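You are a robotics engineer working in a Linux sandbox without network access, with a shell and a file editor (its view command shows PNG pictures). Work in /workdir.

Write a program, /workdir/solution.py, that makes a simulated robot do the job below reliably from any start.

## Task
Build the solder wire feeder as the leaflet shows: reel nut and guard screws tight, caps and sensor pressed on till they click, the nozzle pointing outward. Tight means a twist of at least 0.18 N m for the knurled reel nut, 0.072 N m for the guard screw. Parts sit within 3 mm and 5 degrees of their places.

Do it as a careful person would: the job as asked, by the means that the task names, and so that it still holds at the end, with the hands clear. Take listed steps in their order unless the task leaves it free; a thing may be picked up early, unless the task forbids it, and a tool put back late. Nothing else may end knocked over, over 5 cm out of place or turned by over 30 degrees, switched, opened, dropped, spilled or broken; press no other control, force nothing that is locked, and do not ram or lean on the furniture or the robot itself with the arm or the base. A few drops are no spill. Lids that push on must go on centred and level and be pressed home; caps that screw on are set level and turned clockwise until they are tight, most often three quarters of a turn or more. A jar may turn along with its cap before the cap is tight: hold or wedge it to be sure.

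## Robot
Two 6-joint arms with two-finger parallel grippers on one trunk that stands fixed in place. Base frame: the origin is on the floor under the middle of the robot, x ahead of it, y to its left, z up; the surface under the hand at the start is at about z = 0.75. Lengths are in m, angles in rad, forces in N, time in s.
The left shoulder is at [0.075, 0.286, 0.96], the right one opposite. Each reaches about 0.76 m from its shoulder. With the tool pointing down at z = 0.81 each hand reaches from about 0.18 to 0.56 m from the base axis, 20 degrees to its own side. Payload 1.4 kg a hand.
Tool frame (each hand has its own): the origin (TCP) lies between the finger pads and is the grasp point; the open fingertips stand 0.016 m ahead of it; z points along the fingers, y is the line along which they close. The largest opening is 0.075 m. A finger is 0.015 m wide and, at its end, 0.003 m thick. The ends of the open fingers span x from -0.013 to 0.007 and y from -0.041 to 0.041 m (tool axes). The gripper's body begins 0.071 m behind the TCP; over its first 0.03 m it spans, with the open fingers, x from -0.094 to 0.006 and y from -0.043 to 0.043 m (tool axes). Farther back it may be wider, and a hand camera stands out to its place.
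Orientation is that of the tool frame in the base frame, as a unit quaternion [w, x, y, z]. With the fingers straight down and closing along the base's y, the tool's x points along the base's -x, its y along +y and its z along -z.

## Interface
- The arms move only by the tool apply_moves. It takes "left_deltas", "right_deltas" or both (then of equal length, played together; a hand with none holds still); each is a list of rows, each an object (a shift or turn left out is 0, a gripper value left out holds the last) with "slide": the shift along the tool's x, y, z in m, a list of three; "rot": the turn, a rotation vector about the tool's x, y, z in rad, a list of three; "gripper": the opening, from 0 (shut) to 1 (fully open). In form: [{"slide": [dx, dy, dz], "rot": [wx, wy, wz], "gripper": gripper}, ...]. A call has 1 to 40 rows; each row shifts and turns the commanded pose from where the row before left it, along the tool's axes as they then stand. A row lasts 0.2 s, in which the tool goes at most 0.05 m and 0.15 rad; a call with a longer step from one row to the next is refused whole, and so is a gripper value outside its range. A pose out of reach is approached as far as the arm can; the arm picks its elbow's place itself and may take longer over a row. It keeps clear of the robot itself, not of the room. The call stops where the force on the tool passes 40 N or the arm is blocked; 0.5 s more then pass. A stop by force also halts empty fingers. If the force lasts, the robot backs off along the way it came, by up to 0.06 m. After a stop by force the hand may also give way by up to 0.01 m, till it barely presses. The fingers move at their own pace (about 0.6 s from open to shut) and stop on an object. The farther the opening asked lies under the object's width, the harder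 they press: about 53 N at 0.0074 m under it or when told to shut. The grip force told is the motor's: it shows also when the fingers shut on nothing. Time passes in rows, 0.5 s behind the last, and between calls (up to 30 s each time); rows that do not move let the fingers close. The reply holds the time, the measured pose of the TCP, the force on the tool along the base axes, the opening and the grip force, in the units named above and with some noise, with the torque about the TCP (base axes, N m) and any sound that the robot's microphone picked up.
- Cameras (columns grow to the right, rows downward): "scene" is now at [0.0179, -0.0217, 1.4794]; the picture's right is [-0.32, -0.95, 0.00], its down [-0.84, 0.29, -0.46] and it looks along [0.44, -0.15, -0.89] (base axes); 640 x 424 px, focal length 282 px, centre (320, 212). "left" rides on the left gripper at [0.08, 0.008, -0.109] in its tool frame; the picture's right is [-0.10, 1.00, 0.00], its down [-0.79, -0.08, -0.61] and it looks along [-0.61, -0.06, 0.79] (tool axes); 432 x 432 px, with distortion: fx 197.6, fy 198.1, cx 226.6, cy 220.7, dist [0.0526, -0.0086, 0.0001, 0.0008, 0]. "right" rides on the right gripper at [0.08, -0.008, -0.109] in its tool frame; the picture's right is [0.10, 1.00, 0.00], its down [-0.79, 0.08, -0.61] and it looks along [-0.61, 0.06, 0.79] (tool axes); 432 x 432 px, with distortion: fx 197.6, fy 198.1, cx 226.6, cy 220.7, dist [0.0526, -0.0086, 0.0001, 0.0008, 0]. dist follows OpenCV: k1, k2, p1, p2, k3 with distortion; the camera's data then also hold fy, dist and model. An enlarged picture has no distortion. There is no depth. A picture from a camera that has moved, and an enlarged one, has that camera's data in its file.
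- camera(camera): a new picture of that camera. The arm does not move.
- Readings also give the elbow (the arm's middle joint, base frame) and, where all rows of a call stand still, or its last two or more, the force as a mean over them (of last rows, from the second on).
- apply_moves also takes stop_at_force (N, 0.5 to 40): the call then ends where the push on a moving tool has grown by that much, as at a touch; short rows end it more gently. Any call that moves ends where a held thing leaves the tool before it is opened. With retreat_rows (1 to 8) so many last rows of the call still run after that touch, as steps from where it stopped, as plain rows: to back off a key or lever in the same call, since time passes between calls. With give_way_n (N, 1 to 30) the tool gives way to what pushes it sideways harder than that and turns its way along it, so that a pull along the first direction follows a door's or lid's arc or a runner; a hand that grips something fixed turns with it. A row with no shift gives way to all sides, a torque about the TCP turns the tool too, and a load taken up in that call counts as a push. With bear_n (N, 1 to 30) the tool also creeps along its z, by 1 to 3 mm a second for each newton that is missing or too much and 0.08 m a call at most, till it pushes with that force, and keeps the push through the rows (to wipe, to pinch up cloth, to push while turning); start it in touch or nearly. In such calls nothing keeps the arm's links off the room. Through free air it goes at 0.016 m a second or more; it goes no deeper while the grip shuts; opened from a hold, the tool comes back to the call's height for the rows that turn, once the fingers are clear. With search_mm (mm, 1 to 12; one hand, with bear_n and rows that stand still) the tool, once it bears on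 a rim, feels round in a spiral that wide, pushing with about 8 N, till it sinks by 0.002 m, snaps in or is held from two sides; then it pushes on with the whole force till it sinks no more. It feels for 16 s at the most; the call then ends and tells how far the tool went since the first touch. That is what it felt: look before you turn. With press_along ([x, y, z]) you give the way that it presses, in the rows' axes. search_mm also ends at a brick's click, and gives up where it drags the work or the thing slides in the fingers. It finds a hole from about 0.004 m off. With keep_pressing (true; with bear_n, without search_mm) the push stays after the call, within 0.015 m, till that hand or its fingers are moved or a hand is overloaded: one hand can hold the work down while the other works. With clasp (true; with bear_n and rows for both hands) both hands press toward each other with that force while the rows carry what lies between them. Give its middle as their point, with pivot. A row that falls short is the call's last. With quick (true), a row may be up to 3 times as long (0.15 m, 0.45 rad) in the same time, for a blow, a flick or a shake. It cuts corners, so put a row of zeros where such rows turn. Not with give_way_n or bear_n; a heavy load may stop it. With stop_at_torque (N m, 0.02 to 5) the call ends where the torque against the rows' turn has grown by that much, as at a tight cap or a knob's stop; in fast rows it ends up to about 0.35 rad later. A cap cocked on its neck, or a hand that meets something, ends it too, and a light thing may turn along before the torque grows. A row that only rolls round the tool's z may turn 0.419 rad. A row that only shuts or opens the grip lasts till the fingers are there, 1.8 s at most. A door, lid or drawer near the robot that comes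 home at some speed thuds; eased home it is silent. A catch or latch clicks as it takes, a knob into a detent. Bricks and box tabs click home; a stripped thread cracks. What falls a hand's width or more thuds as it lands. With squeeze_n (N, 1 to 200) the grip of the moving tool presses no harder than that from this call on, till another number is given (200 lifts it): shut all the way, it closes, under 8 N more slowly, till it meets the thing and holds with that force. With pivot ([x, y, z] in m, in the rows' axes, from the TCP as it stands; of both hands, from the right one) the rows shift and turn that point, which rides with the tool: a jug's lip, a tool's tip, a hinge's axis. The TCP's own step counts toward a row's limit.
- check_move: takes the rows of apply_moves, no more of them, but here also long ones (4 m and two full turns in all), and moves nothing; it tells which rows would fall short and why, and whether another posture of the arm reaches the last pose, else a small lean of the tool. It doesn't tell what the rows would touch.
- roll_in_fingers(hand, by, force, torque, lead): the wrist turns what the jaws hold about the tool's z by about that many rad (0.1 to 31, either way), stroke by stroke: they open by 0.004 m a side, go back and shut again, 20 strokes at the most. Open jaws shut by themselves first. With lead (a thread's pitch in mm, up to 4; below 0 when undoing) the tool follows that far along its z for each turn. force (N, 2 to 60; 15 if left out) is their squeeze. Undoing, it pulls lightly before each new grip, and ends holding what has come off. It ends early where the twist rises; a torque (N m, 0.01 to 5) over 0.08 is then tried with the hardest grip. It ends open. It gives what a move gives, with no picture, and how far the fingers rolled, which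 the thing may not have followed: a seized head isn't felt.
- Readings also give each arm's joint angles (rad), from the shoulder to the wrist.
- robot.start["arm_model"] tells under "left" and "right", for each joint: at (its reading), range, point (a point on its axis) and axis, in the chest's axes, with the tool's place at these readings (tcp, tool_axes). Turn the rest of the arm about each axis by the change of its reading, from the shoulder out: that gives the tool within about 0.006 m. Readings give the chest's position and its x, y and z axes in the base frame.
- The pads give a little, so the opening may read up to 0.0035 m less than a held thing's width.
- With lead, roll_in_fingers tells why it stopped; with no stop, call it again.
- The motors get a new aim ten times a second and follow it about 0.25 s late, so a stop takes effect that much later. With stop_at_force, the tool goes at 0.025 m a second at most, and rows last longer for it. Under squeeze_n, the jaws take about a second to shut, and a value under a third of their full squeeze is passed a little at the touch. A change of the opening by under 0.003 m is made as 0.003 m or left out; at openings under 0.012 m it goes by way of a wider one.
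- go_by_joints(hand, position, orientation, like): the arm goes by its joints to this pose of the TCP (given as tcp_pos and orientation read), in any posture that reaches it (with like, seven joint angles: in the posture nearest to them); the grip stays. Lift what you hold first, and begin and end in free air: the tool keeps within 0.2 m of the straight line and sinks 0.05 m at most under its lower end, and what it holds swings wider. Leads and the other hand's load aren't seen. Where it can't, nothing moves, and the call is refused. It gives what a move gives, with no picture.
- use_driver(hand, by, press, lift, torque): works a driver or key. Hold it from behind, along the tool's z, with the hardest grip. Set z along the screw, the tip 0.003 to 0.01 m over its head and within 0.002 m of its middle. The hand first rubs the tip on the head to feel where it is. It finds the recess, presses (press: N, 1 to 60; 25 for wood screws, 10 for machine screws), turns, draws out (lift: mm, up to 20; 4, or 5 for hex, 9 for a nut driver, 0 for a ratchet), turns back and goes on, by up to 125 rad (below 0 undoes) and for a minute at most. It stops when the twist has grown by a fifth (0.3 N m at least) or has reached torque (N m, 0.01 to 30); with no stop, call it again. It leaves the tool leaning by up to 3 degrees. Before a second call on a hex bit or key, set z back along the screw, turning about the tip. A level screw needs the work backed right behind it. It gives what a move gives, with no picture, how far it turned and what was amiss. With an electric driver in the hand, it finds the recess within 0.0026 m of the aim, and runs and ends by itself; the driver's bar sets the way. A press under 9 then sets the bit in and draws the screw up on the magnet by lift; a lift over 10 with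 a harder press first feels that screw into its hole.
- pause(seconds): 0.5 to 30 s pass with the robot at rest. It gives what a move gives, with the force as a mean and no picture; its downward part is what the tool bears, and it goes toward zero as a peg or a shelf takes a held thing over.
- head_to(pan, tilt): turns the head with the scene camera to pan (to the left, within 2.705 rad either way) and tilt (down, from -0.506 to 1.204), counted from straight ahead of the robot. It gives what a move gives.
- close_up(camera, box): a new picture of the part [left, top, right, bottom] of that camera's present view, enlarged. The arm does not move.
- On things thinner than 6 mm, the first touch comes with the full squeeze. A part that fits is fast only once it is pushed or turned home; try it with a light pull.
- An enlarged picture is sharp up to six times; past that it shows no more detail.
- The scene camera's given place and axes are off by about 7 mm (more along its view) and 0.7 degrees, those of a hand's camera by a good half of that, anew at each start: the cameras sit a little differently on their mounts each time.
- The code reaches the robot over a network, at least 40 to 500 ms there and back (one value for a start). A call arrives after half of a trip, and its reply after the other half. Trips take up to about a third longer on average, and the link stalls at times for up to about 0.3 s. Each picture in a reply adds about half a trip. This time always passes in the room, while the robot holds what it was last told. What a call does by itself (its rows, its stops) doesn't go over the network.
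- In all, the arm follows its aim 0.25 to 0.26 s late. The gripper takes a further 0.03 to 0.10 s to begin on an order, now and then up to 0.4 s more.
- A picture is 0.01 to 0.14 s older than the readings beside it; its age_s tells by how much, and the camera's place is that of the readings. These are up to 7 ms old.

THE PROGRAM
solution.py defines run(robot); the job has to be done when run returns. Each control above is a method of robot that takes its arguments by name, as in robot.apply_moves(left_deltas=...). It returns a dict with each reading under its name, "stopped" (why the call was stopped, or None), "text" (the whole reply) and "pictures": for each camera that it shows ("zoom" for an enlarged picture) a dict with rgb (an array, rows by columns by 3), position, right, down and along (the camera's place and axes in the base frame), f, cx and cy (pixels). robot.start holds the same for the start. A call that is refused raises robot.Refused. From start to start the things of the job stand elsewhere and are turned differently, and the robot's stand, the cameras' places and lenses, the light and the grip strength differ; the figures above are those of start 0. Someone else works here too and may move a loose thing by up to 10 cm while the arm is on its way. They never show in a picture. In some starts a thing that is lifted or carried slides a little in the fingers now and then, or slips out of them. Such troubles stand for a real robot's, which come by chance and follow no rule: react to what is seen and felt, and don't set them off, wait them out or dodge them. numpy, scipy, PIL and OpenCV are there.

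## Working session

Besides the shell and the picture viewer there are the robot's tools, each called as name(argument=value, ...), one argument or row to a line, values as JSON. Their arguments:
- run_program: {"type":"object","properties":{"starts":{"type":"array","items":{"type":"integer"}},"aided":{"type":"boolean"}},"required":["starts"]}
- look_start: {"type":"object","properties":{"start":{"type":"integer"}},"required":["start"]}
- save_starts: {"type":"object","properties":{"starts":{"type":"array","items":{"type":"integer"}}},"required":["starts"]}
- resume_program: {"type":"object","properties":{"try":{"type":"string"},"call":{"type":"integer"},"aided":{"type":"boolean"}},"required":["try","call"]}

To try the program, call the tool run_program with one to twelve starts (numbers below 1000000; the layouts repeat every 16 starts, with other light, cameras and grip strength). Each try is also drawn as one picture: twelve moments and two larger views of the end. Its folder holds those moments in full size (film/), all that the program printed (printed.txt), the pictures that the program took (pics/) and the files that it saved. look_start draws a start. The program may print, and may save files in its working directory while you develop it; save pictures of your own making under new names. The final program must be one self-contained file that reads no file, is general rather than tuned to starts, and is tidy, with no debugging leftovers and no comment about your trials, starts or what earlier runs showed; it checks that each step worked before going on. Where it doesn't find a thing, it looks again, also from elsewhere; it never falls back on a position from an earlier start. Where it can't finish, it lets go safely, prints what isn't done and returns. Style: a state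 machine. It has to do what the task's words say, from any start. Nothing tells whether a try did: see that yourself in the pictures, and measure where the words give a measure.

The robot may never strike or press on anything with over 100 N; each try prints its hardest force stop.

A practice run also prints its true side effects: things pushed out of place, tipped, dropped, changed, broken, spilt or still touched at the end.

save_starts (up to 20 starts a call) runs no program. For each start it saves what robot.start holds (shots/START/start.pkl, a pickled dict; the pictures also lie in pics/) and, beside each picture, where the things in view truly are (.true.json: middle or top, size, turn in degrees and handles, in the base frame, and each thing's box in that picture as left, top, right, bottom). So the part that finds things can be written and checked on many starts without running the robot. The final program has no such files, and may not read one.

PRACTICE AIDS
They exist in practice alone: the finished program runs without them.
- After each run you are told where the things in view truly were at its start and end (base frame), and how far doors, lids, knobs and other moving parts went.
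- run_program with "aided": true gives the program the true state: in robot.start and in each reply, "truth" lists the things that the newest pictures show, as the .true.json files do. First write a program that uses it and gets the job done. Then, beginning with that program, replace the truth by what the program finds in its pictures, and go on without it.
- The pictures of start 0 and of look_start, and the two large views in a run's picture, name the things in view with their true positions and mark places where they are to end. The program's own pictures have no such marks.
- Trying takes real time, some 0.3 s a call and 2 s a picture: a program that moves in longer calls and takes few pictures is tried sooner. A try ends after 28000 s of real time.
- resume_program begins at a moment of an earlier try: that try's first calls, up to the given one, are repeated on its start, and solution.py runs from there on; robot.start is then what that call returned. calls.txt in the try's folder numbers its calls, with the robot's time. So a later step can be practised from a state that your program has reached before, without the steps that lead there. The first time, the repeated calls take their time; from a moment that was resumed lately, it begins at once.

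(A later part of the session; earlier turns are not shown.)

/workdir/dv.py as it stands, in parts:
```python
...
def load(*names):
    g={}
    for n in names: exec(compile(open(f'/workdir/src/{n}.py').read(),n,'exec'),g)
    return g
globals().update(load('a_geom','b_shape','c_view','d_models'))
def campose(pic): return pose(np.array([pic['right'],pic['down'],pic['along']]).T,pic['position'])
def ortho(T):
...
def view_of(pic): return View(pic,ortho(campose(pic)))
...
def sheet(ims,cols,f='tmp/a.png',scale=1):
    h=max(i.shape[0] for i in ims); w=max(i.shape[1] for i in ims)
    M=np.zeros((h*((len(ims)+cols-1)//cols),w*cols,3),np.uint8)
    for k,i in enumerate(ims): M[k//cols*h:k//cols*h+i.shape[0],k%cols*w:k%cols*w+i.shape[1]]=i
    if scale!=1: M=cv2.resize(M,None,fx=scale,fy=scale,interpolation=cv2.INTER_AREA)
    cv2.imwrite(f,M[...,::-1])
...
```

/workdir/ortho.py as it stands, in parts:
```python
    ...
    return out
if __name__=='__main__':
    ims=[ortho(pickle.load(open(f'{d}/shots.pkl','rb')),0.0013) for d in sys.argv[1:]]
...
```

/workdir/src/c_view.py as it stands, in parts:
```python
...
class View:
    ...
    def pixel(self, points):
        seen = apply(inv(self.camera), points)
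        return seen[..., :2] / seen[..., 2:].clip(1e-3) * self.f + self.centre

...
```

run_program(
  starts=[40,41,42,43,44,45,46,47],
)

```text
start 40: the program ran to its end; ended at 7 s after 12 calls; force stops 0; side effects: none; picture: runs/011_start40/film.png
truly, at the start (base frame, m): feeder chassis middle [0.48, 0.001, 0.806], turned 39.0 degrees; brake disc middle [0.414, 0.378, 0.754], turned 136.0 degrees; solder wire reel middle [0.229, 0.201, 0.768], turned -116.0 degrees; reel collar middle [0.304, 0.058, 0.755], turned 15.0 degrees; drive roller middle [0.382, 0.21, 0.756], turned 19.0 degrees; pinch roller middle [0.374, 0.088, 0.756], turned -179.0 degrees; inlet guide middle [0.288, 0.247, 0.764], turned 69.0 degrees; outlet nozzle middle [0.497, 0.206, 0.764], turned 28.0 degrees; roller guard middle [0.502, -0.197, 0.754], turned -134.0 degrees; knurled reel nut middle [0.301, 0.311, 0.757], turned -37.0 degrees; roller cap middle [0.609, -0.175, 0.755], turned 49.0 degrees; roller cap middle [0.576, -0.144, 0.755], turned -93.0 degrees; wire sensor middle [0.321, 0.353, 0.758], turned 50.0 degrees; guard screw middle [0.54, -0.082, 0.753], turned -111.0 degrees; feeder leaflet middle [0.633, 0.395, 0.883], turned -47.0 degrees
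truly, at the end (base frame, m): feeder chassis middle [0.48, 0.001, 0.806], turned 39.0 degrees; brake disc middle [0.414, 0.378, 0.754], turned 136.0 degrees; solder wire reel middle [0.229, 0.201, 0.768], turned -116.0 degrees; reel collar middle [0.304, 0.058, 0.755], turned 15.0 degrees; drive roller middle [0.382, 0.21, 0.756], turned 19.0 degrees; pinch roller middle [0.374, 0.088, 0.756], turned -179.0 degrees; inlet guide middle [0.288, 0.247, 0.764], turned 69.0 degrees; outlet nozzle middle [0.497, 0.206, 0.764], turned 28.0 degrees; roller guard middle [0.502, -0.197, 0.754], turned -134.0 degrees; knurled reel nut middle [0.301, 0.311, 0.757], turned -37.0 degrees; roller cap middle [0.609, -0.175, 0.755], turned 49.0 degrees; roller cap middle [0.576, -0.144, 0.755], turned -93.0 degrees; wire sensor middle [0.321, 0.353, 0.758], turned 50.0 degrees

start 41: the program ran to its end; ended at 8 s after 12 calls; force stops 0; side effects: none; picture: runs/011_start41/film.png
truly, at the start (base frame, m): feeder chassis middle [0.552, -0.18, 0.806], turned -4.0 degrees; brake disc middle [0.635, 0.163, 0.754], turned -12.0 degrees; solder wire reel middle [0.471, 0.076, 0.768], turned 121.0 degrees; reel collar middle [0.396, 0.189, 0.755], turned 165.0 degrees; drive roller middle [0.355, 0.093, 0.756], turned -163.0 degrees; pinch roller middle [0.391, -0.405, 0.756], turned 31.0 degrees; inlet guide middle [0.617, -0.055, 0.764], turned -170.0 degrees; outlet nozzle middle [0.589, 0.016, 0.764], turned 144.0 degrees; roller guard middle [0.327, -0.178, 0.754], turned 5.0 degrees; knurled reel nut middle [0.495, 0.217, 0.757], turned 114.0 degrees; roller cap middle [0.397, -0.16, 0.755], turned 124.0 degrees; roller cap middle [0.449, -0.02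, 0.755], turned -109.0 degrees; wire sensor middle [0.488, -0.079, 0.758], turned -42.0 degrees; guard screw middle [0.326, -0.295, 0.753], turned 176.0 degrees; electric cross screwdriver middle [0.614, -0.32, 0.909], turned -90.0 degrees; way bar (green end pushed in: it drives in; red: o middle [0.609, -0.32, 0.858], slid to 0.005 (shut -0.005, open 0.005)
truly, at the end (base frame, m): feeder chassis middle [0.552, -0.18, 0.806], turned -4.0 degrees; brake disc middle [0.635, 0.163, 0.754], turned -12.0 degrees; solder wire reel middle [0.471, 0.076, 0.768], turned 121.0 degrees; reel collar middle [0.396, 0.189, 0.755], turned 165.0 degrees; drive roller middle [0.355, 0.093, 0.756], turned -163.0 degrees; pinch roller middle [0.391, -0.405, 0.756], turned 31.0 degrees; inlet guide middle [0.617, -0.055, 0.764], turned -170.0 degrees; outlet nozzle middle [0.589, 0.016, 0.764], turned 144.0 degrees; roller guard middle [0.327, -0.178, 0.754], turned 5.0 degrees; knurled reel nut middle [0.495, 0.217, 0.757], turned 114.0 degrees; roller cap middle [0.397, -0.16, 0.755], turned 124.0 degrees; roller cap middle [0.449, -0.02, 0.755], turned -109.0 degrees; wire sensor middle [0.488, -0.079, 0.758], turned -42.0 degrees; guard screw middle [0.326, -0.295, 0.753], turned 176.0 degrees
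truly, parts that move: way bar (green end pushed in: it drives in; red: o slides from -5 (shut) to 5 (open) mm: 5 at the start, 5 to 5 on the way, 5 at the end

start 42: the program ran to its end; ended at 7 s after 12 calls; force stops 0; side effects: none; picture: runs/011_start42/film.png
truly, at the start (base frame, m): feeder chassis middle [0.461, -0.128, 0.806], turned 31.0 degrees; brake disc middle [0.217, 0.102, 0.754], turned -153.0 degrees; solder wire reel middle [0.355, 0.103, 0.768], turned -87.0 degrees; reel collar middle [0.569, 0.156, 0.755], turned 58.0 degrees; drive roller middle [0.279, -0.316, 0.756], turned -176.0 degrees; pinch roller middle [0.305, -0.199, 0.756], turned -53.0 degrees; inlet guide middle [0.291, -0.02, 0.764], turned -88.0 degrees; outlet nozzle middle [0.487, 0.13, 0.764], turned -71.0 degrees; roller guard middle [0.282, -0.413, 0.754], turned 139.0 degrees; knurled reel nut middle [0.474, 0.002, 0.757], turned 84.0 degrees; roller cap middle [0.3, -0.489, 0.755], turned 168.0 degrees; roller cap middle [0.217, -0.29, 0.755], turned -17.0 degrees; wire sensor middle [0.304, 0.234, 0.758], turned 104.0 degrees; guard screw middle [0.356, -0.435, 0.753], turned -83.0 degrees; guard screw middle [0.349, -0.262, 0.753], turned 170.0 degrees; electric cross screwdriver middle [0.514, -0.32, 0.909], turned -90.0 degrees
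truly, at the end (base frame, m): feeder chassis middle [0.461, -0.128, 0.806], turned 31.0 degrees; brake disc middle [0.217, 0.102, 0.754], turned -153.0 degrees; solder wire reel middle [0.355, 0.103, 0.768], turned -87.0 degrees; reel collar middle [0.569, 0.156, 0.755], turned 58.0 degrees; drive roller middle [0.279, -0.316, 0.756], turned -176.0 degrees; pinch roller middle [0.305, -0.199, 0.756], turned -53.0 degrees; inlet guide middle [0.291, -0.02, 0.764], turned -88.0 degrees; outlet nozzle middle [0.487, 0.13, 0.764], turned -71.0 degrees; roller guard middle [0.282, -0.413, 0.754], turned 139.0 degrees; knurled reel nut middle [0.474, 0.002, 0.757], turned 84.0 degrees; roller cap middle [0.3, -0.489, 0.755], turned 168.0 degrees; roller cap middle [0.217, -0.29, 0.755], turned -17.0 degrees; wire sensor middle [0.304, 0.234, 0.758], turned 104.0 degrees; guard screw middle [0.356, -0.435, 0.753], turned -83.0 degrees; guard screw middle [0.349, -0.262, 0.753], turned 170.0 degrees; cross screwdriver middle [0.515, -0.403, 0.851], turned -90.0 degrees

start 43: the program ran to its end; ended at 11 s after 12 calls; force stops 0; side effects: none; picture: runs/011_start43/film.png
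truly, at the start (base frame, m): feeder chassis middle [0.335, -0.232, 0.806], turned -10.0 degrees; brake disc middle [0.556, 0.042, 0.754], turned 153.0 degrees; solder wire reel middle [0.424, 0.046, 0.768], turned -142.0 degrees; reel collar middle [0.493, -0.112, 0.755], turned -21.0 degrees; drive roller middle [0.267, -0.509, 0.756], turned -131.0 degrees; pinch roller middle [0.393, -0.097, 0.756], turned -106.0 degrees; inlet guide middle [0.38, -0.035, 0.764], turned -61.0 degrees; outlet nozzle middle [0.48, 0.127, 0.764], turned 163.0 degrees; roller guard middle [0.359, -0.562, 0.754], turned 147.0 degrees; knurled reel nut middle [0.46, 0.196, 0.757], turned 153.0 degrees; roller cap middle [0.314, -0.327, 0.755], turned 152.0 degrees; roller cap middle [0.235, -0.121, 0.755], turned 51.0 degrees; wire sensor middle [0.289, 0.065, 0.758], turned 150.0 degrees; guard screw middle [0.286, -0.367, 0.753], turned 160.0 degrees; electric cross screwdriver middle [0.514, -0.37, 0.909], turned -90.0 degrees; way bar (green end pushed in: it drives in; red: o middle [0.509, -0.37, 0.858], slid to 0.005 (shut -0.005, open 0.005)
truly, at the end (base frame, m): feeder chassis middle [0.335, -0.232, 0.806], turned -10.0 degrees; brake disc middle [0.556, 0.042, 0.754], turned 153.0 degrees; solder wire reel middle [0.424, 0.046, 0.768], turned -142.0 degrees; reel collar middle [0.493, -0.112, 0.755], turned -21.0 degrees; drive roller middle [0.267, -0.509, 0.756], turned -131.0 degrees; pinch roller middle [0.393, -0.097, 0.756], turned -106.0 degrees; inlet guide middle [0.38, -0.035, 0.764], turned -61.0 degrees; outlet nozzle middle [0.48, 0.127, 0.764], turned 163.0 degrees; roller guard middle [0.359, -0.562, 0.754], turned 147.0 degrees; knurled reel nut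 middle [0.46, 0.196, 0.757], turned 153.0 degrees; roller cap middle [0.314, -0.327, 0.755], turned 152.0 degrees; roller cap middle [0.235, -0.121, 0.755], turned 51.0 degrees; wire sensor middle [0.289, 0.065, 0.758], turned 150.0 degrees; guard screw middle [0.566, -0.25, 0.753], turned 54.0 degrees; guard screw middle [0.286, -0.367, 0.753], turned 160.0 degrees; cross screwdriver middle [0.515, -0.453, 0.851], turned -90.0 degrees
truly, parts that move: way bar (green end pushed in: it drives in; red: o slides from -5 (shut) to 5 (open) mm: 5 at the start, 5 to 5 on the way, 5 at the end

start 44: the program ran to its end; ended at 14 s after 12 calls; force stops 0; side effects: none; picture: runs/011_start44/film.png
truly, at the start (base frame, m): feeder chassis middle [0.418, -0.284, 0.806], turned 176.0 degrees; brake disc middle [0.519, -0.168, 0.754], turned 90.0 degrees; solder wire reel middle [0.619, -0.19, 0.768], turned -25.0 degrees; reel collar middle [0.441, 0.008, 0.755], turned 12.0 degrees; drive roller middle [0.443, -0.158, 0.756], turned 28.0 degrees; pinch roller middle [0.473, -0.415, 0.756], turned -47.0 degrees; inlet guide middle [0.479, 0.056, 0.764], turned -114.0 degrees; outlet nozzle middle [0.361, 0.036, 0.764], turned 34.0 degrees; roller guard middle [0.437, -0.544, 0.754], turned 169.0 degrees; knurled reel nut middle [0.357, -0.105, 0.757], turned -54.0 degrees; roller cap middle [0.414, -0.207, 0.755], turned -90.0 degrees; roller cap middle [0.341, -0.194, 0.755], turned 63.0 degrees; wire sensor middle [0.437, -0.068, 0.758], turned -120.0 degrees; guard screw middle [0.375, -0.547, 0.753], turned -144.0 degrees; electric cross screwdriver middle [0.614, -0.42, 0.909], turned -90.0 degrees; way bar (green end pushed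 in: it drives in; red: o middle [0.609, -0.42, 0.858], slid to 0.005 (shut -0.005, open 0.005)
truly, at the end (base frame, m): feeder chassis middle [0.418, -0.284, 0.806], turned 176.0 degrees; brake disc middle [0.519, -0.168, 0.754], turned 90.0 degrees; solder wire reel middle [0.619, -0.19, 0.768], turned -25.0 degrees; reel collar middle [0.441, 0.008, 0.755], turned 12.0 degrees; drive roller middle [0.443, -0.158, 0.756], turned 28.0 degrees; pinch roller middle [0.473, -0.415, 0.756], turned -47.0 degrees; inlet guide middle [0.479, 0.056, 0.764], turned -114.0 degrees; outlet nozzle middle [0.361, 0.036, 0.764], turned 34.0 degrees; roller guard middle [0.437, -0.544, 0.754], turned 169.0 degrees; knurled reel nut middle [0.357, -0.105, 0.757], turned -54.0 degrees; roller cap middle [0.414, -0.207, 0.755], turned -90.0 degrees; roller cap middle [0.341, -0.194, 0.755], turned 63.0 degrees; wire sensor middle [0.437, -0.068, 0.758], turned -120.0 degrees
truly, parts that move: way bar (green end pushed in: it drives in; red: o slides from -5 (shut) to 5 (open) mm: 5 at the start, 5 to 5 on the way, 5 at the end

start 45: the program ran to its end; ended at 8 s after 12 calls; force stops 0; side effects: none; picture: runs/011_start45/film.png
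truly, at the start (base frame, m): feeder chassis middle [0.388, -0.169, 0.806], turned -96.0 degrees; brake disc middle [0.325, 0.115, 0.754], turned -39.0 degrees; solder wire reel middle [0.223, -0.11, 0.768], turned 26.0 degrees; reel collar middle [0.491, -0.037, 0.755], turned 92.0 degrees; drive roller middle [0.49, -0.184, 0.756], turned -105.0 degrees; pinch roller middle [0.249, -0.193, 0.756], turned 131.0 degrees; inlet guide middle [0.239, 0.004, 0.764], turned 69.0 degrees; outlet nozzle middle [0.238, 0.158, 0.764], turned -115.0 degrees; roller guard middle [0.341, -0.512, 0.754], turned -5.0 degrees; knurled reel nut middle [0.435, 0.06, 0.757], turned -168.0 degrees; roller cap middle [0.363, -0.315, 0.755], turned -171.0 degrees; roller cap middle [0.281, -0.328, 0.755], turned 103.0 degrees; wire sensor middle [0.332, 0.191, 0.758], turned 78.0 degrees; guard screw middle [0.374, 0.018, 0.753], turned 128.0 degrees; guard screw middle [0.314, -0.371, 0.753], turned 82.0 degrees; electric cross screwdriver middle [0.514, -0.37, 0.909], turned -90.0 degrees
truly, at the end (base frame, m): feeder chassis middle [0.388, -0.169, 0.806], turned -96.0 degrees; brake disc middle [0.325, 0.115, 0.754], turned -39.0 degrees; solder wire reel middle [0.223, -0.11, 0.768], turned 26.0 degrees; reel collar middle [0.491, -0.037, 0.755], turned 92.0 degrees; drive roller middle [0.49, -0.184, 0.756], turned -105.0 degrees; pinch roller middle [0.249, -0.193, 0.756], turned 131.0 degrees; inlet guide middle [0.239, 0.004, 0.764], turned 69.0 degrees; outlet nozzle middle [0.238, 0.158, 0.764], turned -115.0 degrees; roller guard middle [0.341, -0.512, 0.754], turned -5.0 degrees; knurled reel nut middle [0.435, 0.06, 0.757], turned -168.0 degrees; roller cap middle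 [0.363, -0.315, 0.755], turned -171.0 degrees; roller cap middle [0.281, -0.328, 0.755], turned 103.0 degrees; wire sensor middle [0.332, 0.191, 0.758], turned 78.0 degrees; guard screw middle [0.374, 0.018, 0.753], turned 128.0 degrees; guard screw middle [0.314, -0.371, 0.753], turned 82.0 degrees; cross screwdriver middle [0.515, -0.453, 0.851], turned -90.0 degrees

start 46: the program ran to its end; ended at 10 s after 12 calls; force stops 0; side effects: none; picture: runs/011_start46/film.png
truly, at the start (base frame, m): feeder chassis middle [0.525, -0.134, 0.806], turned 177.0 degrees; brake disc middle [0.608, 0.008, 0.754], turned -86.0 degrees; solder wire reel middle [0.601, 0.278, 0.768], turned -91.0 degrees; reel collar middle [0.402, 0.276, 0.755], turned 150.0 degrees; drive roller middle [0.403, -0.382, 0.756], turned -173.0 degrees; pinch roller middle [0.524, -0.409, 0.756], turned -84.0 degrees; inlet guide middle [0.447, 0.028, 0.764], turned -75.0 degrees; outlet nozzle middle [0.626, 0.111, 0.764], turned -66.0 degrees; roller guard middle [0.513, -0.514, 0.754], turned -46.0 degrees; knurled reel nut middle [0.366, 0.031, 0.757], turned -137.0 degrees; roller cap middle [0.329, -0.203, 0.755], turned -125.0 degrees; roller cap middle [0.374, -0.304, 0.755], turned -19.0 degrees; wire sensor middle [0.444, 0.103, 0.758], turned -76.0 degrees; cross screwdriver middle [0.615, -0.403, 0.851], turned -90.0 degrees; electric cross screwdriver middle [0.614, -0.32, 0.909], turned -90.0 degrees; way bar (green end pushed in: it drives in; red: o middle [0.609, -0.32, 0.858], slid to 0.005 (shut -0.005, open 0.005)
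truly, at the end (base frame, m): feeder chassis middle [0.525, -0.134, 0.806], turned 177.0 degrees; brake disc middle [0.608, 0.008, 0.754], turned -86.0 degrees; solder wire reel middle [0.601, 0.278, 0.768], turned -91.0 degrees; reel collar middle [0.402, 0.276, 0.755], turned 150.0 degrees; drive roller middle [0.403, -0.382, 0.756], turned -173.0 degrees; pinch roller middle [0.524, -0.409, 0.756], turned -84.0 degrees; inlet guide middle [0.447, 0.028, 0.764], turned -75.0 degrees; outlet nozzle middle [0.626, 0.111, 0.764], turned -66.0 degrees; roller guard middle [0.513, -0.514, 0.754], turned -46.0 degrees; knurled reel nut middle [0.366, 0.031, 0.757], turned -137.0 degrees; roller cap middle [0.329, -0.203, 0.755], turned -125.0 degrees; roller cap middle [0.374, -0.304, 0.755], turned -19.0 degrees; wire sensor middle [0.444, 0.103, 0.758], turned -76.0 degrees; guard screw middle [0.468, -0.224, 0.753], turned -24.0 degrees
truly, parts that move: way bar (green end pushed in: it drives in; red: o slides from -5 (shut) to 5 (open) mm: 5 at the start, 5 to 5 on the way, 5 at the end

start 47: the program ran to its end; ended at 11 s after 12 calls; force stops 0; side effects: none; picture: runs/011_start47/film.png
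truly, at the start (base frame, m): feeder chassis middle [0.454, -0.034, 0.806], turned -90.0 degrees; brake disc middle [0.413, 0.32, 0.754], turned -156.0 degrees; solder wire reel middle [0.488, 0.219, 0.768], turned -16.0 degrees; reel collar middle [0.403, 0.164, 0.755], turned 115.0 degrees; drive roller middle [0.31, -0.192, 0.756], turned -165.0 degrees; pinch roller middle [0.381, -0.232, 0.756], turned 38.0 degrees; inlet guide middle [0.54, 0.285, 0.764], turned 41.0 degrees; outlet nozzle middle [0.315, -0.073, 0.764], turned 39.0 degrees; roller guard middle [0.312, -0.346, 0.754], turned 123.0 degrees; knurled reel nut middle [0.296, 0.071, 0.757], turned -43.0 degrees; roller cap middle [0.564, 0.042, 0.755], turned -45.0 degrees; wire sensor middle [0.268, 0.143, 0.758], turned -75.0 degrees; guard screw middle [0.577, -0.14, 0.753], turned -167.0 degrees; guard screw middle [0.413, -0.401, 0.753], turned -97.0 degrees; cross screwdriver middle [0.565, -0.353, 0.851], turned -90.0 degrees; electric cross screwdriver middle [0.564, -0.27, 0.909], turned -90.0 degrees
truly, at the end (base frame, m): feeder chassis middle [0.454, -0.034, 0.806], turned -90.0 degrees; brake disc middle [0.413, 0.32, 0.754], turned -156.0 degrees; solder wire reel middle [0.488, 0.219, 0.768], turned -16.0 degrees; reel collar middle [0.403, 0.164, 0.755], turned 115.0 degrees; drive roller middle [0.31, -0.192, 0.756], turned -165.0 degrees; pinch roller middle [0.381, -0.232, 0.756], turned 38.0 degrees; inlet guide middle [0.54, 0.285, 0.764], turned 41.0 degrees; outlet nozzle middle [0.315, -0.073, 0.764], turned 39.0 degrees; roller guard middle [0.312, -0.346, 0.754], turned 123.0 degrees; knurled reel nut middle [0.296, 0.071, 0.757], turned -43.0 degrees; wire sensor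 middle [0.268, 0.143, 0.758], turned -75.0 degrees; guard screw middle [0.577, -0.14, 0.753], turned -167.0 degrees; guard screw middle [0.413, -0.401, 0.753], turned -97.0 degrees
```

```bash
cd /workdir; ls -la --time-style=full-iso runs/01*/shots.pkl
```

```text
-rw-r--r-- 1 agent agent 8146860 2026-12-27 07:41:05.916035877 +0000 runs/010_start32/shots.pkl
-rw-r--r-- 1 agent agent 8146860 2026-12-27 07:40:20.020037938 +0000 runs/010_start33/shots.pkl
-rw-r--r-- 1 agent agent 8146860 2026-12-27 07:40:18.064038026 +0000 runs/010_start34/shots.pkl
-rw-r--r-- 1 agent agent 8146860 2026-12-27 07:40:59.704036156 +0000 runs/010_start35/shots.pkl
-rw-r--r-- 1 agent agent 8146860 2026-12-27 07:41:00.964036099 +0000 runs/010_start36/shots.pkl
-rw-r--r-- 1 agent agent 8146860 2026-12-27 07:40:18.992037984 +0000 runs/010_start37/shots.pkl
-rw-r--r-- 1 agent agent 8146860 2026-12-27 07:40:16.296038105 +0000 runs/010_start38/shots.pkl
-rw-r--r-- 1 agent agent 8146860 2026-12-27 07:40:58.204036223 +0000 runs/010_start39/shots.pkl
-rw-r--r-- 1 agent agent 8146860 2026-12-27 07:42:56.736030900 +0000 runs/011_start40/shots.pkl
-rw-r--r-- 1 agent agent 8146860 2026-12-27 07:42:58.152030836 +0000 runs/011_start41/shots.pkl
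-rw-r--r-- 1 agent agent 8146860 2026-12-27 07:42:18.076032636 +0000 runs/011_start42/shots.pkl
-rw-r--r-- 1 agent agent 8146860 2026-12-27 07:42:16.696032698 +0000 runs/011_start43/shots.pkl
-rw-r--r-- 1 agent agent 8146860 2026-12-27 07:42:21.128032499 +0000 runs/011_start44/shots.pkl
-rw-r--r-- 1 agent agent 8146860 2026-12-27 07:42:17.384032667 +0000 runs/011_start45/shots.pkl
-rw-r--r-- 1 agent agent 8146860 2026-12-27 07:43:06.588030457 +0000 runs/011_start46/shots.pkl
-rw-r--r-- 1 agent agent 8146860 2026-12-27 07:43:05.684030498 +0000 runs/011_start47/shots.pkl
```

```bash
cd /workdir; cat > t9.py <<'EOF'
from dv import *
def survey(st):
    S=pickle.load(open(glob.glob(f'runs/*_start{st}/shots.pkl')[-1],'rb'))
    t=[s['pic'] for s in S if s['tag']=='tile']
    big=np.vstack([np.hstack([p['rgb'] for p in t[3*j:3*j+3]]) for j in range(3)])
    return S,t,dict(t[0],rgb=big)
if __name__=='__main__':
    S,t,big=survey(32)
    for p in [S[0]['pic']]+t: print(p['f'],p['cx'],p['cy'],p['along'],p['position'],p['rgb'].mean((0,1)))
    ims=[]
    for st in range(32,48):
        S,t,big=survey(st); v=view_of(big)
        X,Y=np.meshgrid(np.arange(.9,.05,-.002),np.arange(.6,-.75,-.002),indexing='ij')
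        px=np.float32(v.pixel(np.dstack([X,Y,X*0+.75])))
        im=cv2.remap(v.rgb,px,None,cv2.INTER_LINEAR); cv2.putText(im,str(st),(5,20),0,.7,(255,0,0),2); ims.append(im)
    sheet(ims[:9],3); sheet(ims[9:],3,'tmp/b.png')
EOF
python t9.py
```

```text
324.8 320.0 212.0 [ 0.57 -0.12 -0.81] [ 0.03 -0.02  1.49] [80.95 91.57 76.98]
1299.3 960.0 568.0 [ 0.57 -0.12 -0.81] [ 0.03 -0.02  1.49] [98.01 90.56 71.05]
1299.3 320.0 568.0 [ 0.57 -0.12 -0.81] [ 0.03 -0.02  1.49] [121.92 120.45 103.56]
1299.3 -320.0 568.0 [ 0.57 -0.12 -0.81] [ 0.03 -0.02  1.49] [67.71 82.12 66.96]
1299.3 960.0 144.0 [ 0.57 -0.12 -0.81] [ 0.03 -0.02  1.49] [ 78.03 116.56  92.51]
1299.3 320.0 144.0 [ 0.57 -0.12 -0.81] [ 0.03 -0.02  1.49] [ 91.53 110.87  93.53]
1299.3 -320.0 144.0 [ 0.57 -0.12 -0.81] [ 0.03 -0.02  1.49] [63.94 87.24 67.31]
1299.3 960.0 -280.0 [ 0.57 -0.12 -0.81] [ 0.03 -0.02  1.49] [46.48 73.58 59.46]
1299.3 320.0 -280.0 [ 0.57 -0.12 -0.81] [ 0.03 -0.02  1.49] [45.01 59.5  51.48]
1299.3 -320.0 -280.0 [ 0.57 -0.12 -0.81] [ 0.03 -0.02  1.49] [62.02 69.3  60.17]
```

View /workdir/tmp/a.png

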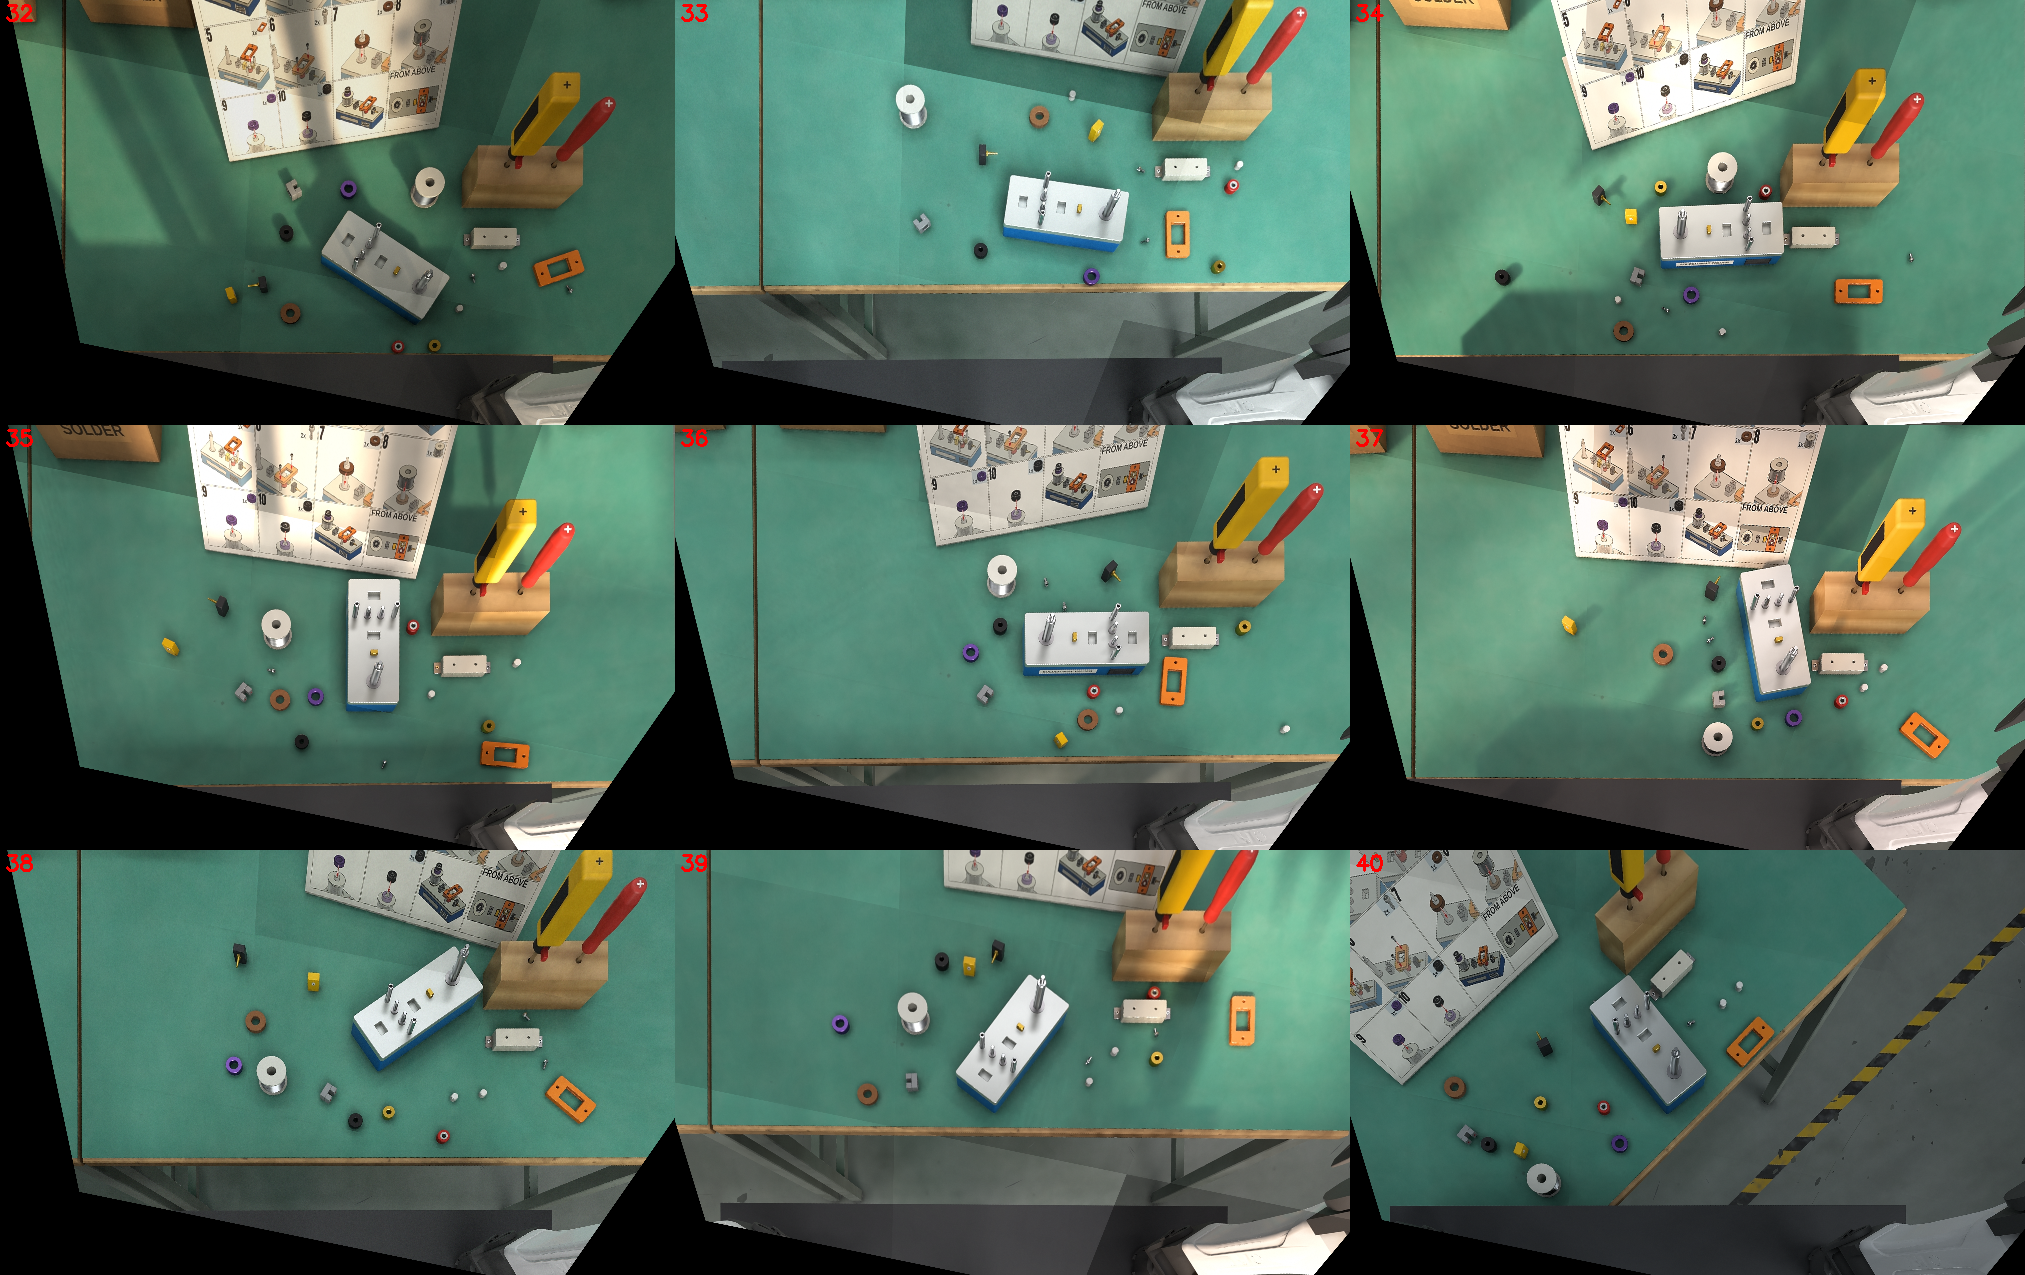

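View /workdir/tmp/b.png

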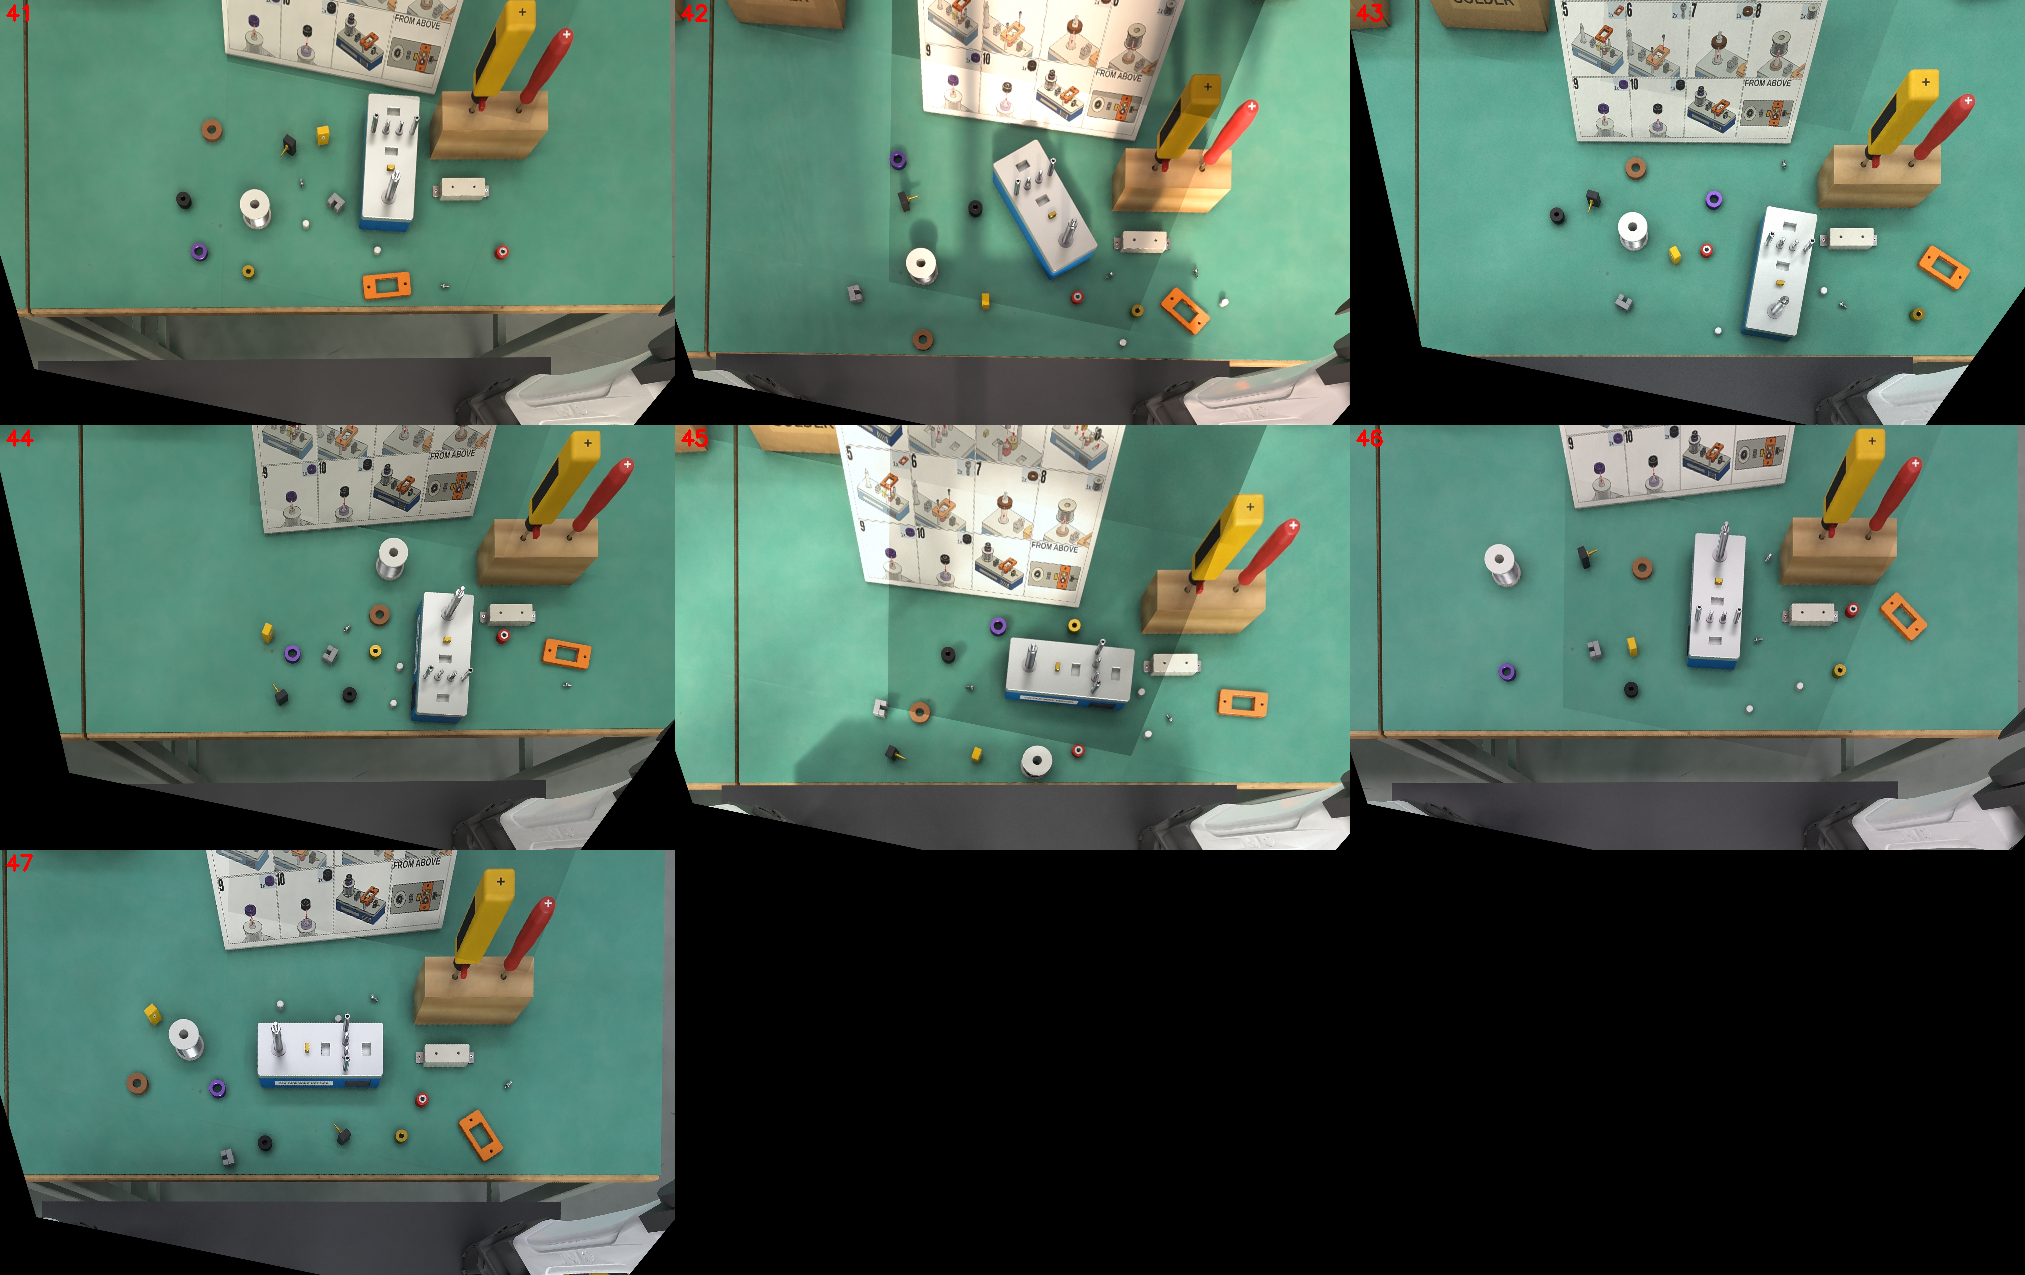

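```bash
cd /workdir
cat > t10.py <<'EOF'
from t9 import *
ims=[]
for st in range(32,48):
    S,t,big=survey(st); r=S[0]['r']; 
    if st<36: print(r['chest position'],r['chest axes'],r['right_tcp_pos'],r['right_orientation'],S[0]['pic']['position'].tolist() if hasattr(S[0]['pic']['position'],'tolist') else S[0]['pic']['position'],list(S[0]['pic']['right']))
print(list(r.keys()))
for st,(x,y) in ((34,(.514,-.32)),(39,(.664,-.32)),(44,(.614,-.42))):
    S,t,big=survey(st); v=view_of(big); u=np.int32(v.pixel([x-.02,y-.04,.83])); ims.append(cv2.resize(v.rgb[max(u[1]-190,0):u[1]+190,u[0]-160:u[0]+160],None,fx=2,fy=2,interpolation=cv2.INTER_CUBIC))
sheet(ims,3)
EOF
python t10.py; cat dimfit.py
```

```text
[-0.0001, 0.0, 0.9599] [[1.0, 0.0, 0.0], [0.0, 1.0, 0.0], [0.0, 0.0, 1.0]] [0.1733, -0.5112, 1.0202] [0.014, 0.248, 0.969, -0.015] [0.0298, -0.0153, 1.4896] [np.float64(-0.1981), np.float64(-0.9802), np.float64(0.0)]
[-0.0001, -0.0001, 0.9601] [[1.0, 0.0, 0.0], [0.0, 1.0, 0.0], [0.0, 0.0, 1.0]] [0.1716, -0.5139, 1.027] [0.015, 0.247, 0.969, -0.016] [0.03, -0.0154, 1.4897] [np.float64(-0.1981), np.float64(-0.9802), np.float64(0.0)]
[-0.0001, 0.0, 0.9602] [[1.0, 0.0, 0.0], [0.0, 1.0, 0.0], [0.0, 0.0, 1.0]] [0.1735, -0.516, 1.0222] [0.014, 0.244, 0.97, -0.016] [0.03, -0.0154, 1.4898] [np.float64(-0.1979), np.float64(-0.9802), np.float64(0.0)]
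[-0.0001, 0.0001, 0.9601] [[1.0, 0.0, 0.0], [0.0, 1.0, 0.0], [0.0, 0.0, 1.0]] [0.1703, -0.512, 1.024] [0.014, 0.25, 0.968, -0.016] [0.03, -0.0155, 1.4898] [np.float64(-0.1995), np.float64(-0.9799), np.float64(0.0)]
['stopped', 'time_s', 'left_tcp_pos', 'left_orientation', 'left_ft_force', 'left_torque', 'left_gripper_width', 'left_grip_force', 'left_joint angles', 'left_elbow', 'right_tcp_pos', 'right_orientation', 'right_ft_force', 'right_torque', 'right_gripper_width', 'right_grip_force', 'right_joint angles', 'right_elbow', 'chest position', 'chest axes', 'head pan, tilt']
from dv import *
from scipy.spatial import cKDTree
def dimfit(build,par,free,groups,reaches=(6,4,3,2,1.5,1.5),leeway=(.01,)*3+(.06,)*3,sig=3.0):
    """groups: list of [views,pose,others]"""
    par=dict(par); p0=dict(par)
    for w in reaches:
        sh=build(**par); meas=[]
        for g in groups:
            m=[]
            for v in g[0]:
                _,px,n,l=v.outline(sh,g[1],g[2],most=700)
                if len(px)<4: m.append(None); continue
                o,s=v.nearest_edges(px,n,w); m.append((px,n,o,s*l/12))
            meas.append(m)
        def move(sh2,gi,T):
            out=[]
            for v,m in zip(groups[gi][0],meas[gi]):
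                if m is None: continue
                _,px,n,l=v.outline(sh2,T,(),most=9000)
                dbl=lambda n:np.c_[n[:,0]**2-n[:,1]**2,2*n[:,0]*n[:,1]]*8
                d,j=cKDTree(np.c_[px,dbl(n)]).query(np.c_[m[0],dbl(m[1])])
                r=((px[j]-m[0])*n[j]).sum(1)*np.sign((n[j]*m[1]).sum(1))
                out.append(np.where(d<12,r,0))
            return np.concatenate(out)
        G=len(groups); base=[move(sh,i,groups[i][1]) for i in range(G)]
        o=np.concatenate([m[2] for ms in meas for m in ms if m]); wt=np.concatenate([m[3] for ms in meas for m in ms if m])
        J=np.zeros((len(o),len(free)+6*G)); e=0.08
        for k,nm in enumerate(free):
            s2=build(**{**par,nm:par[nm]+e})
            J[:,k]=np.concatenate([move(s2,i,groups[i][1])-base[i] for i in range(G)])/e
        def pert(T,d):
            c=apply(T,sh.middle); return pose(rot(d[3:]),c+d[:3])@shift(*-c)@T
        a=0
        for i in range(G):
            for k in range(6):
                d=np.zeros(6); d[k]=1e-4 if k<3 else 1e-3
                J[a:a+len(base[i]),len(free)+6*i+k]=(move(sh,i,pert(groups[i][1],d))-base[i])/d[k]
            a+=len(base[i])
        J[:,:len(free)]=J[:,:len(free)].clip(-15,15)
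        P=np.diag(np.r_[[1/sig**2]*len(free),np.tile(1/np.square(leeway),G)]); x=np.zeros(J.shape[1])
        dr=np.r_[[par[n]-p0[n] for n in free],np.zeros(6*G)]
        for _ in range(5):
            W=wt/(1+((o-J@x)/(.6*w))**2)**2/(.5*w)**2
            N=J.T@(J*W[:,None])+P; x=np.linalg.solve(N,J.T@(W*o)-P@dr)
        for k,nm in enumerate(free): par[nm]+=x[k]
        for i in range(G): groups[i][1]=pert(groups[i][1],x[len(free)+6*i:][:6])
    sd=np.sqrt(np.diag(inv(N)))
    print(' '.join(f'{n}={par[n]:.2f}({sd[k]:.2f})' for k,n in enumerate(free)),'inl %.2f'%((wt*(abs(o)<1)).sum()/wt.sum()))
    return par
```

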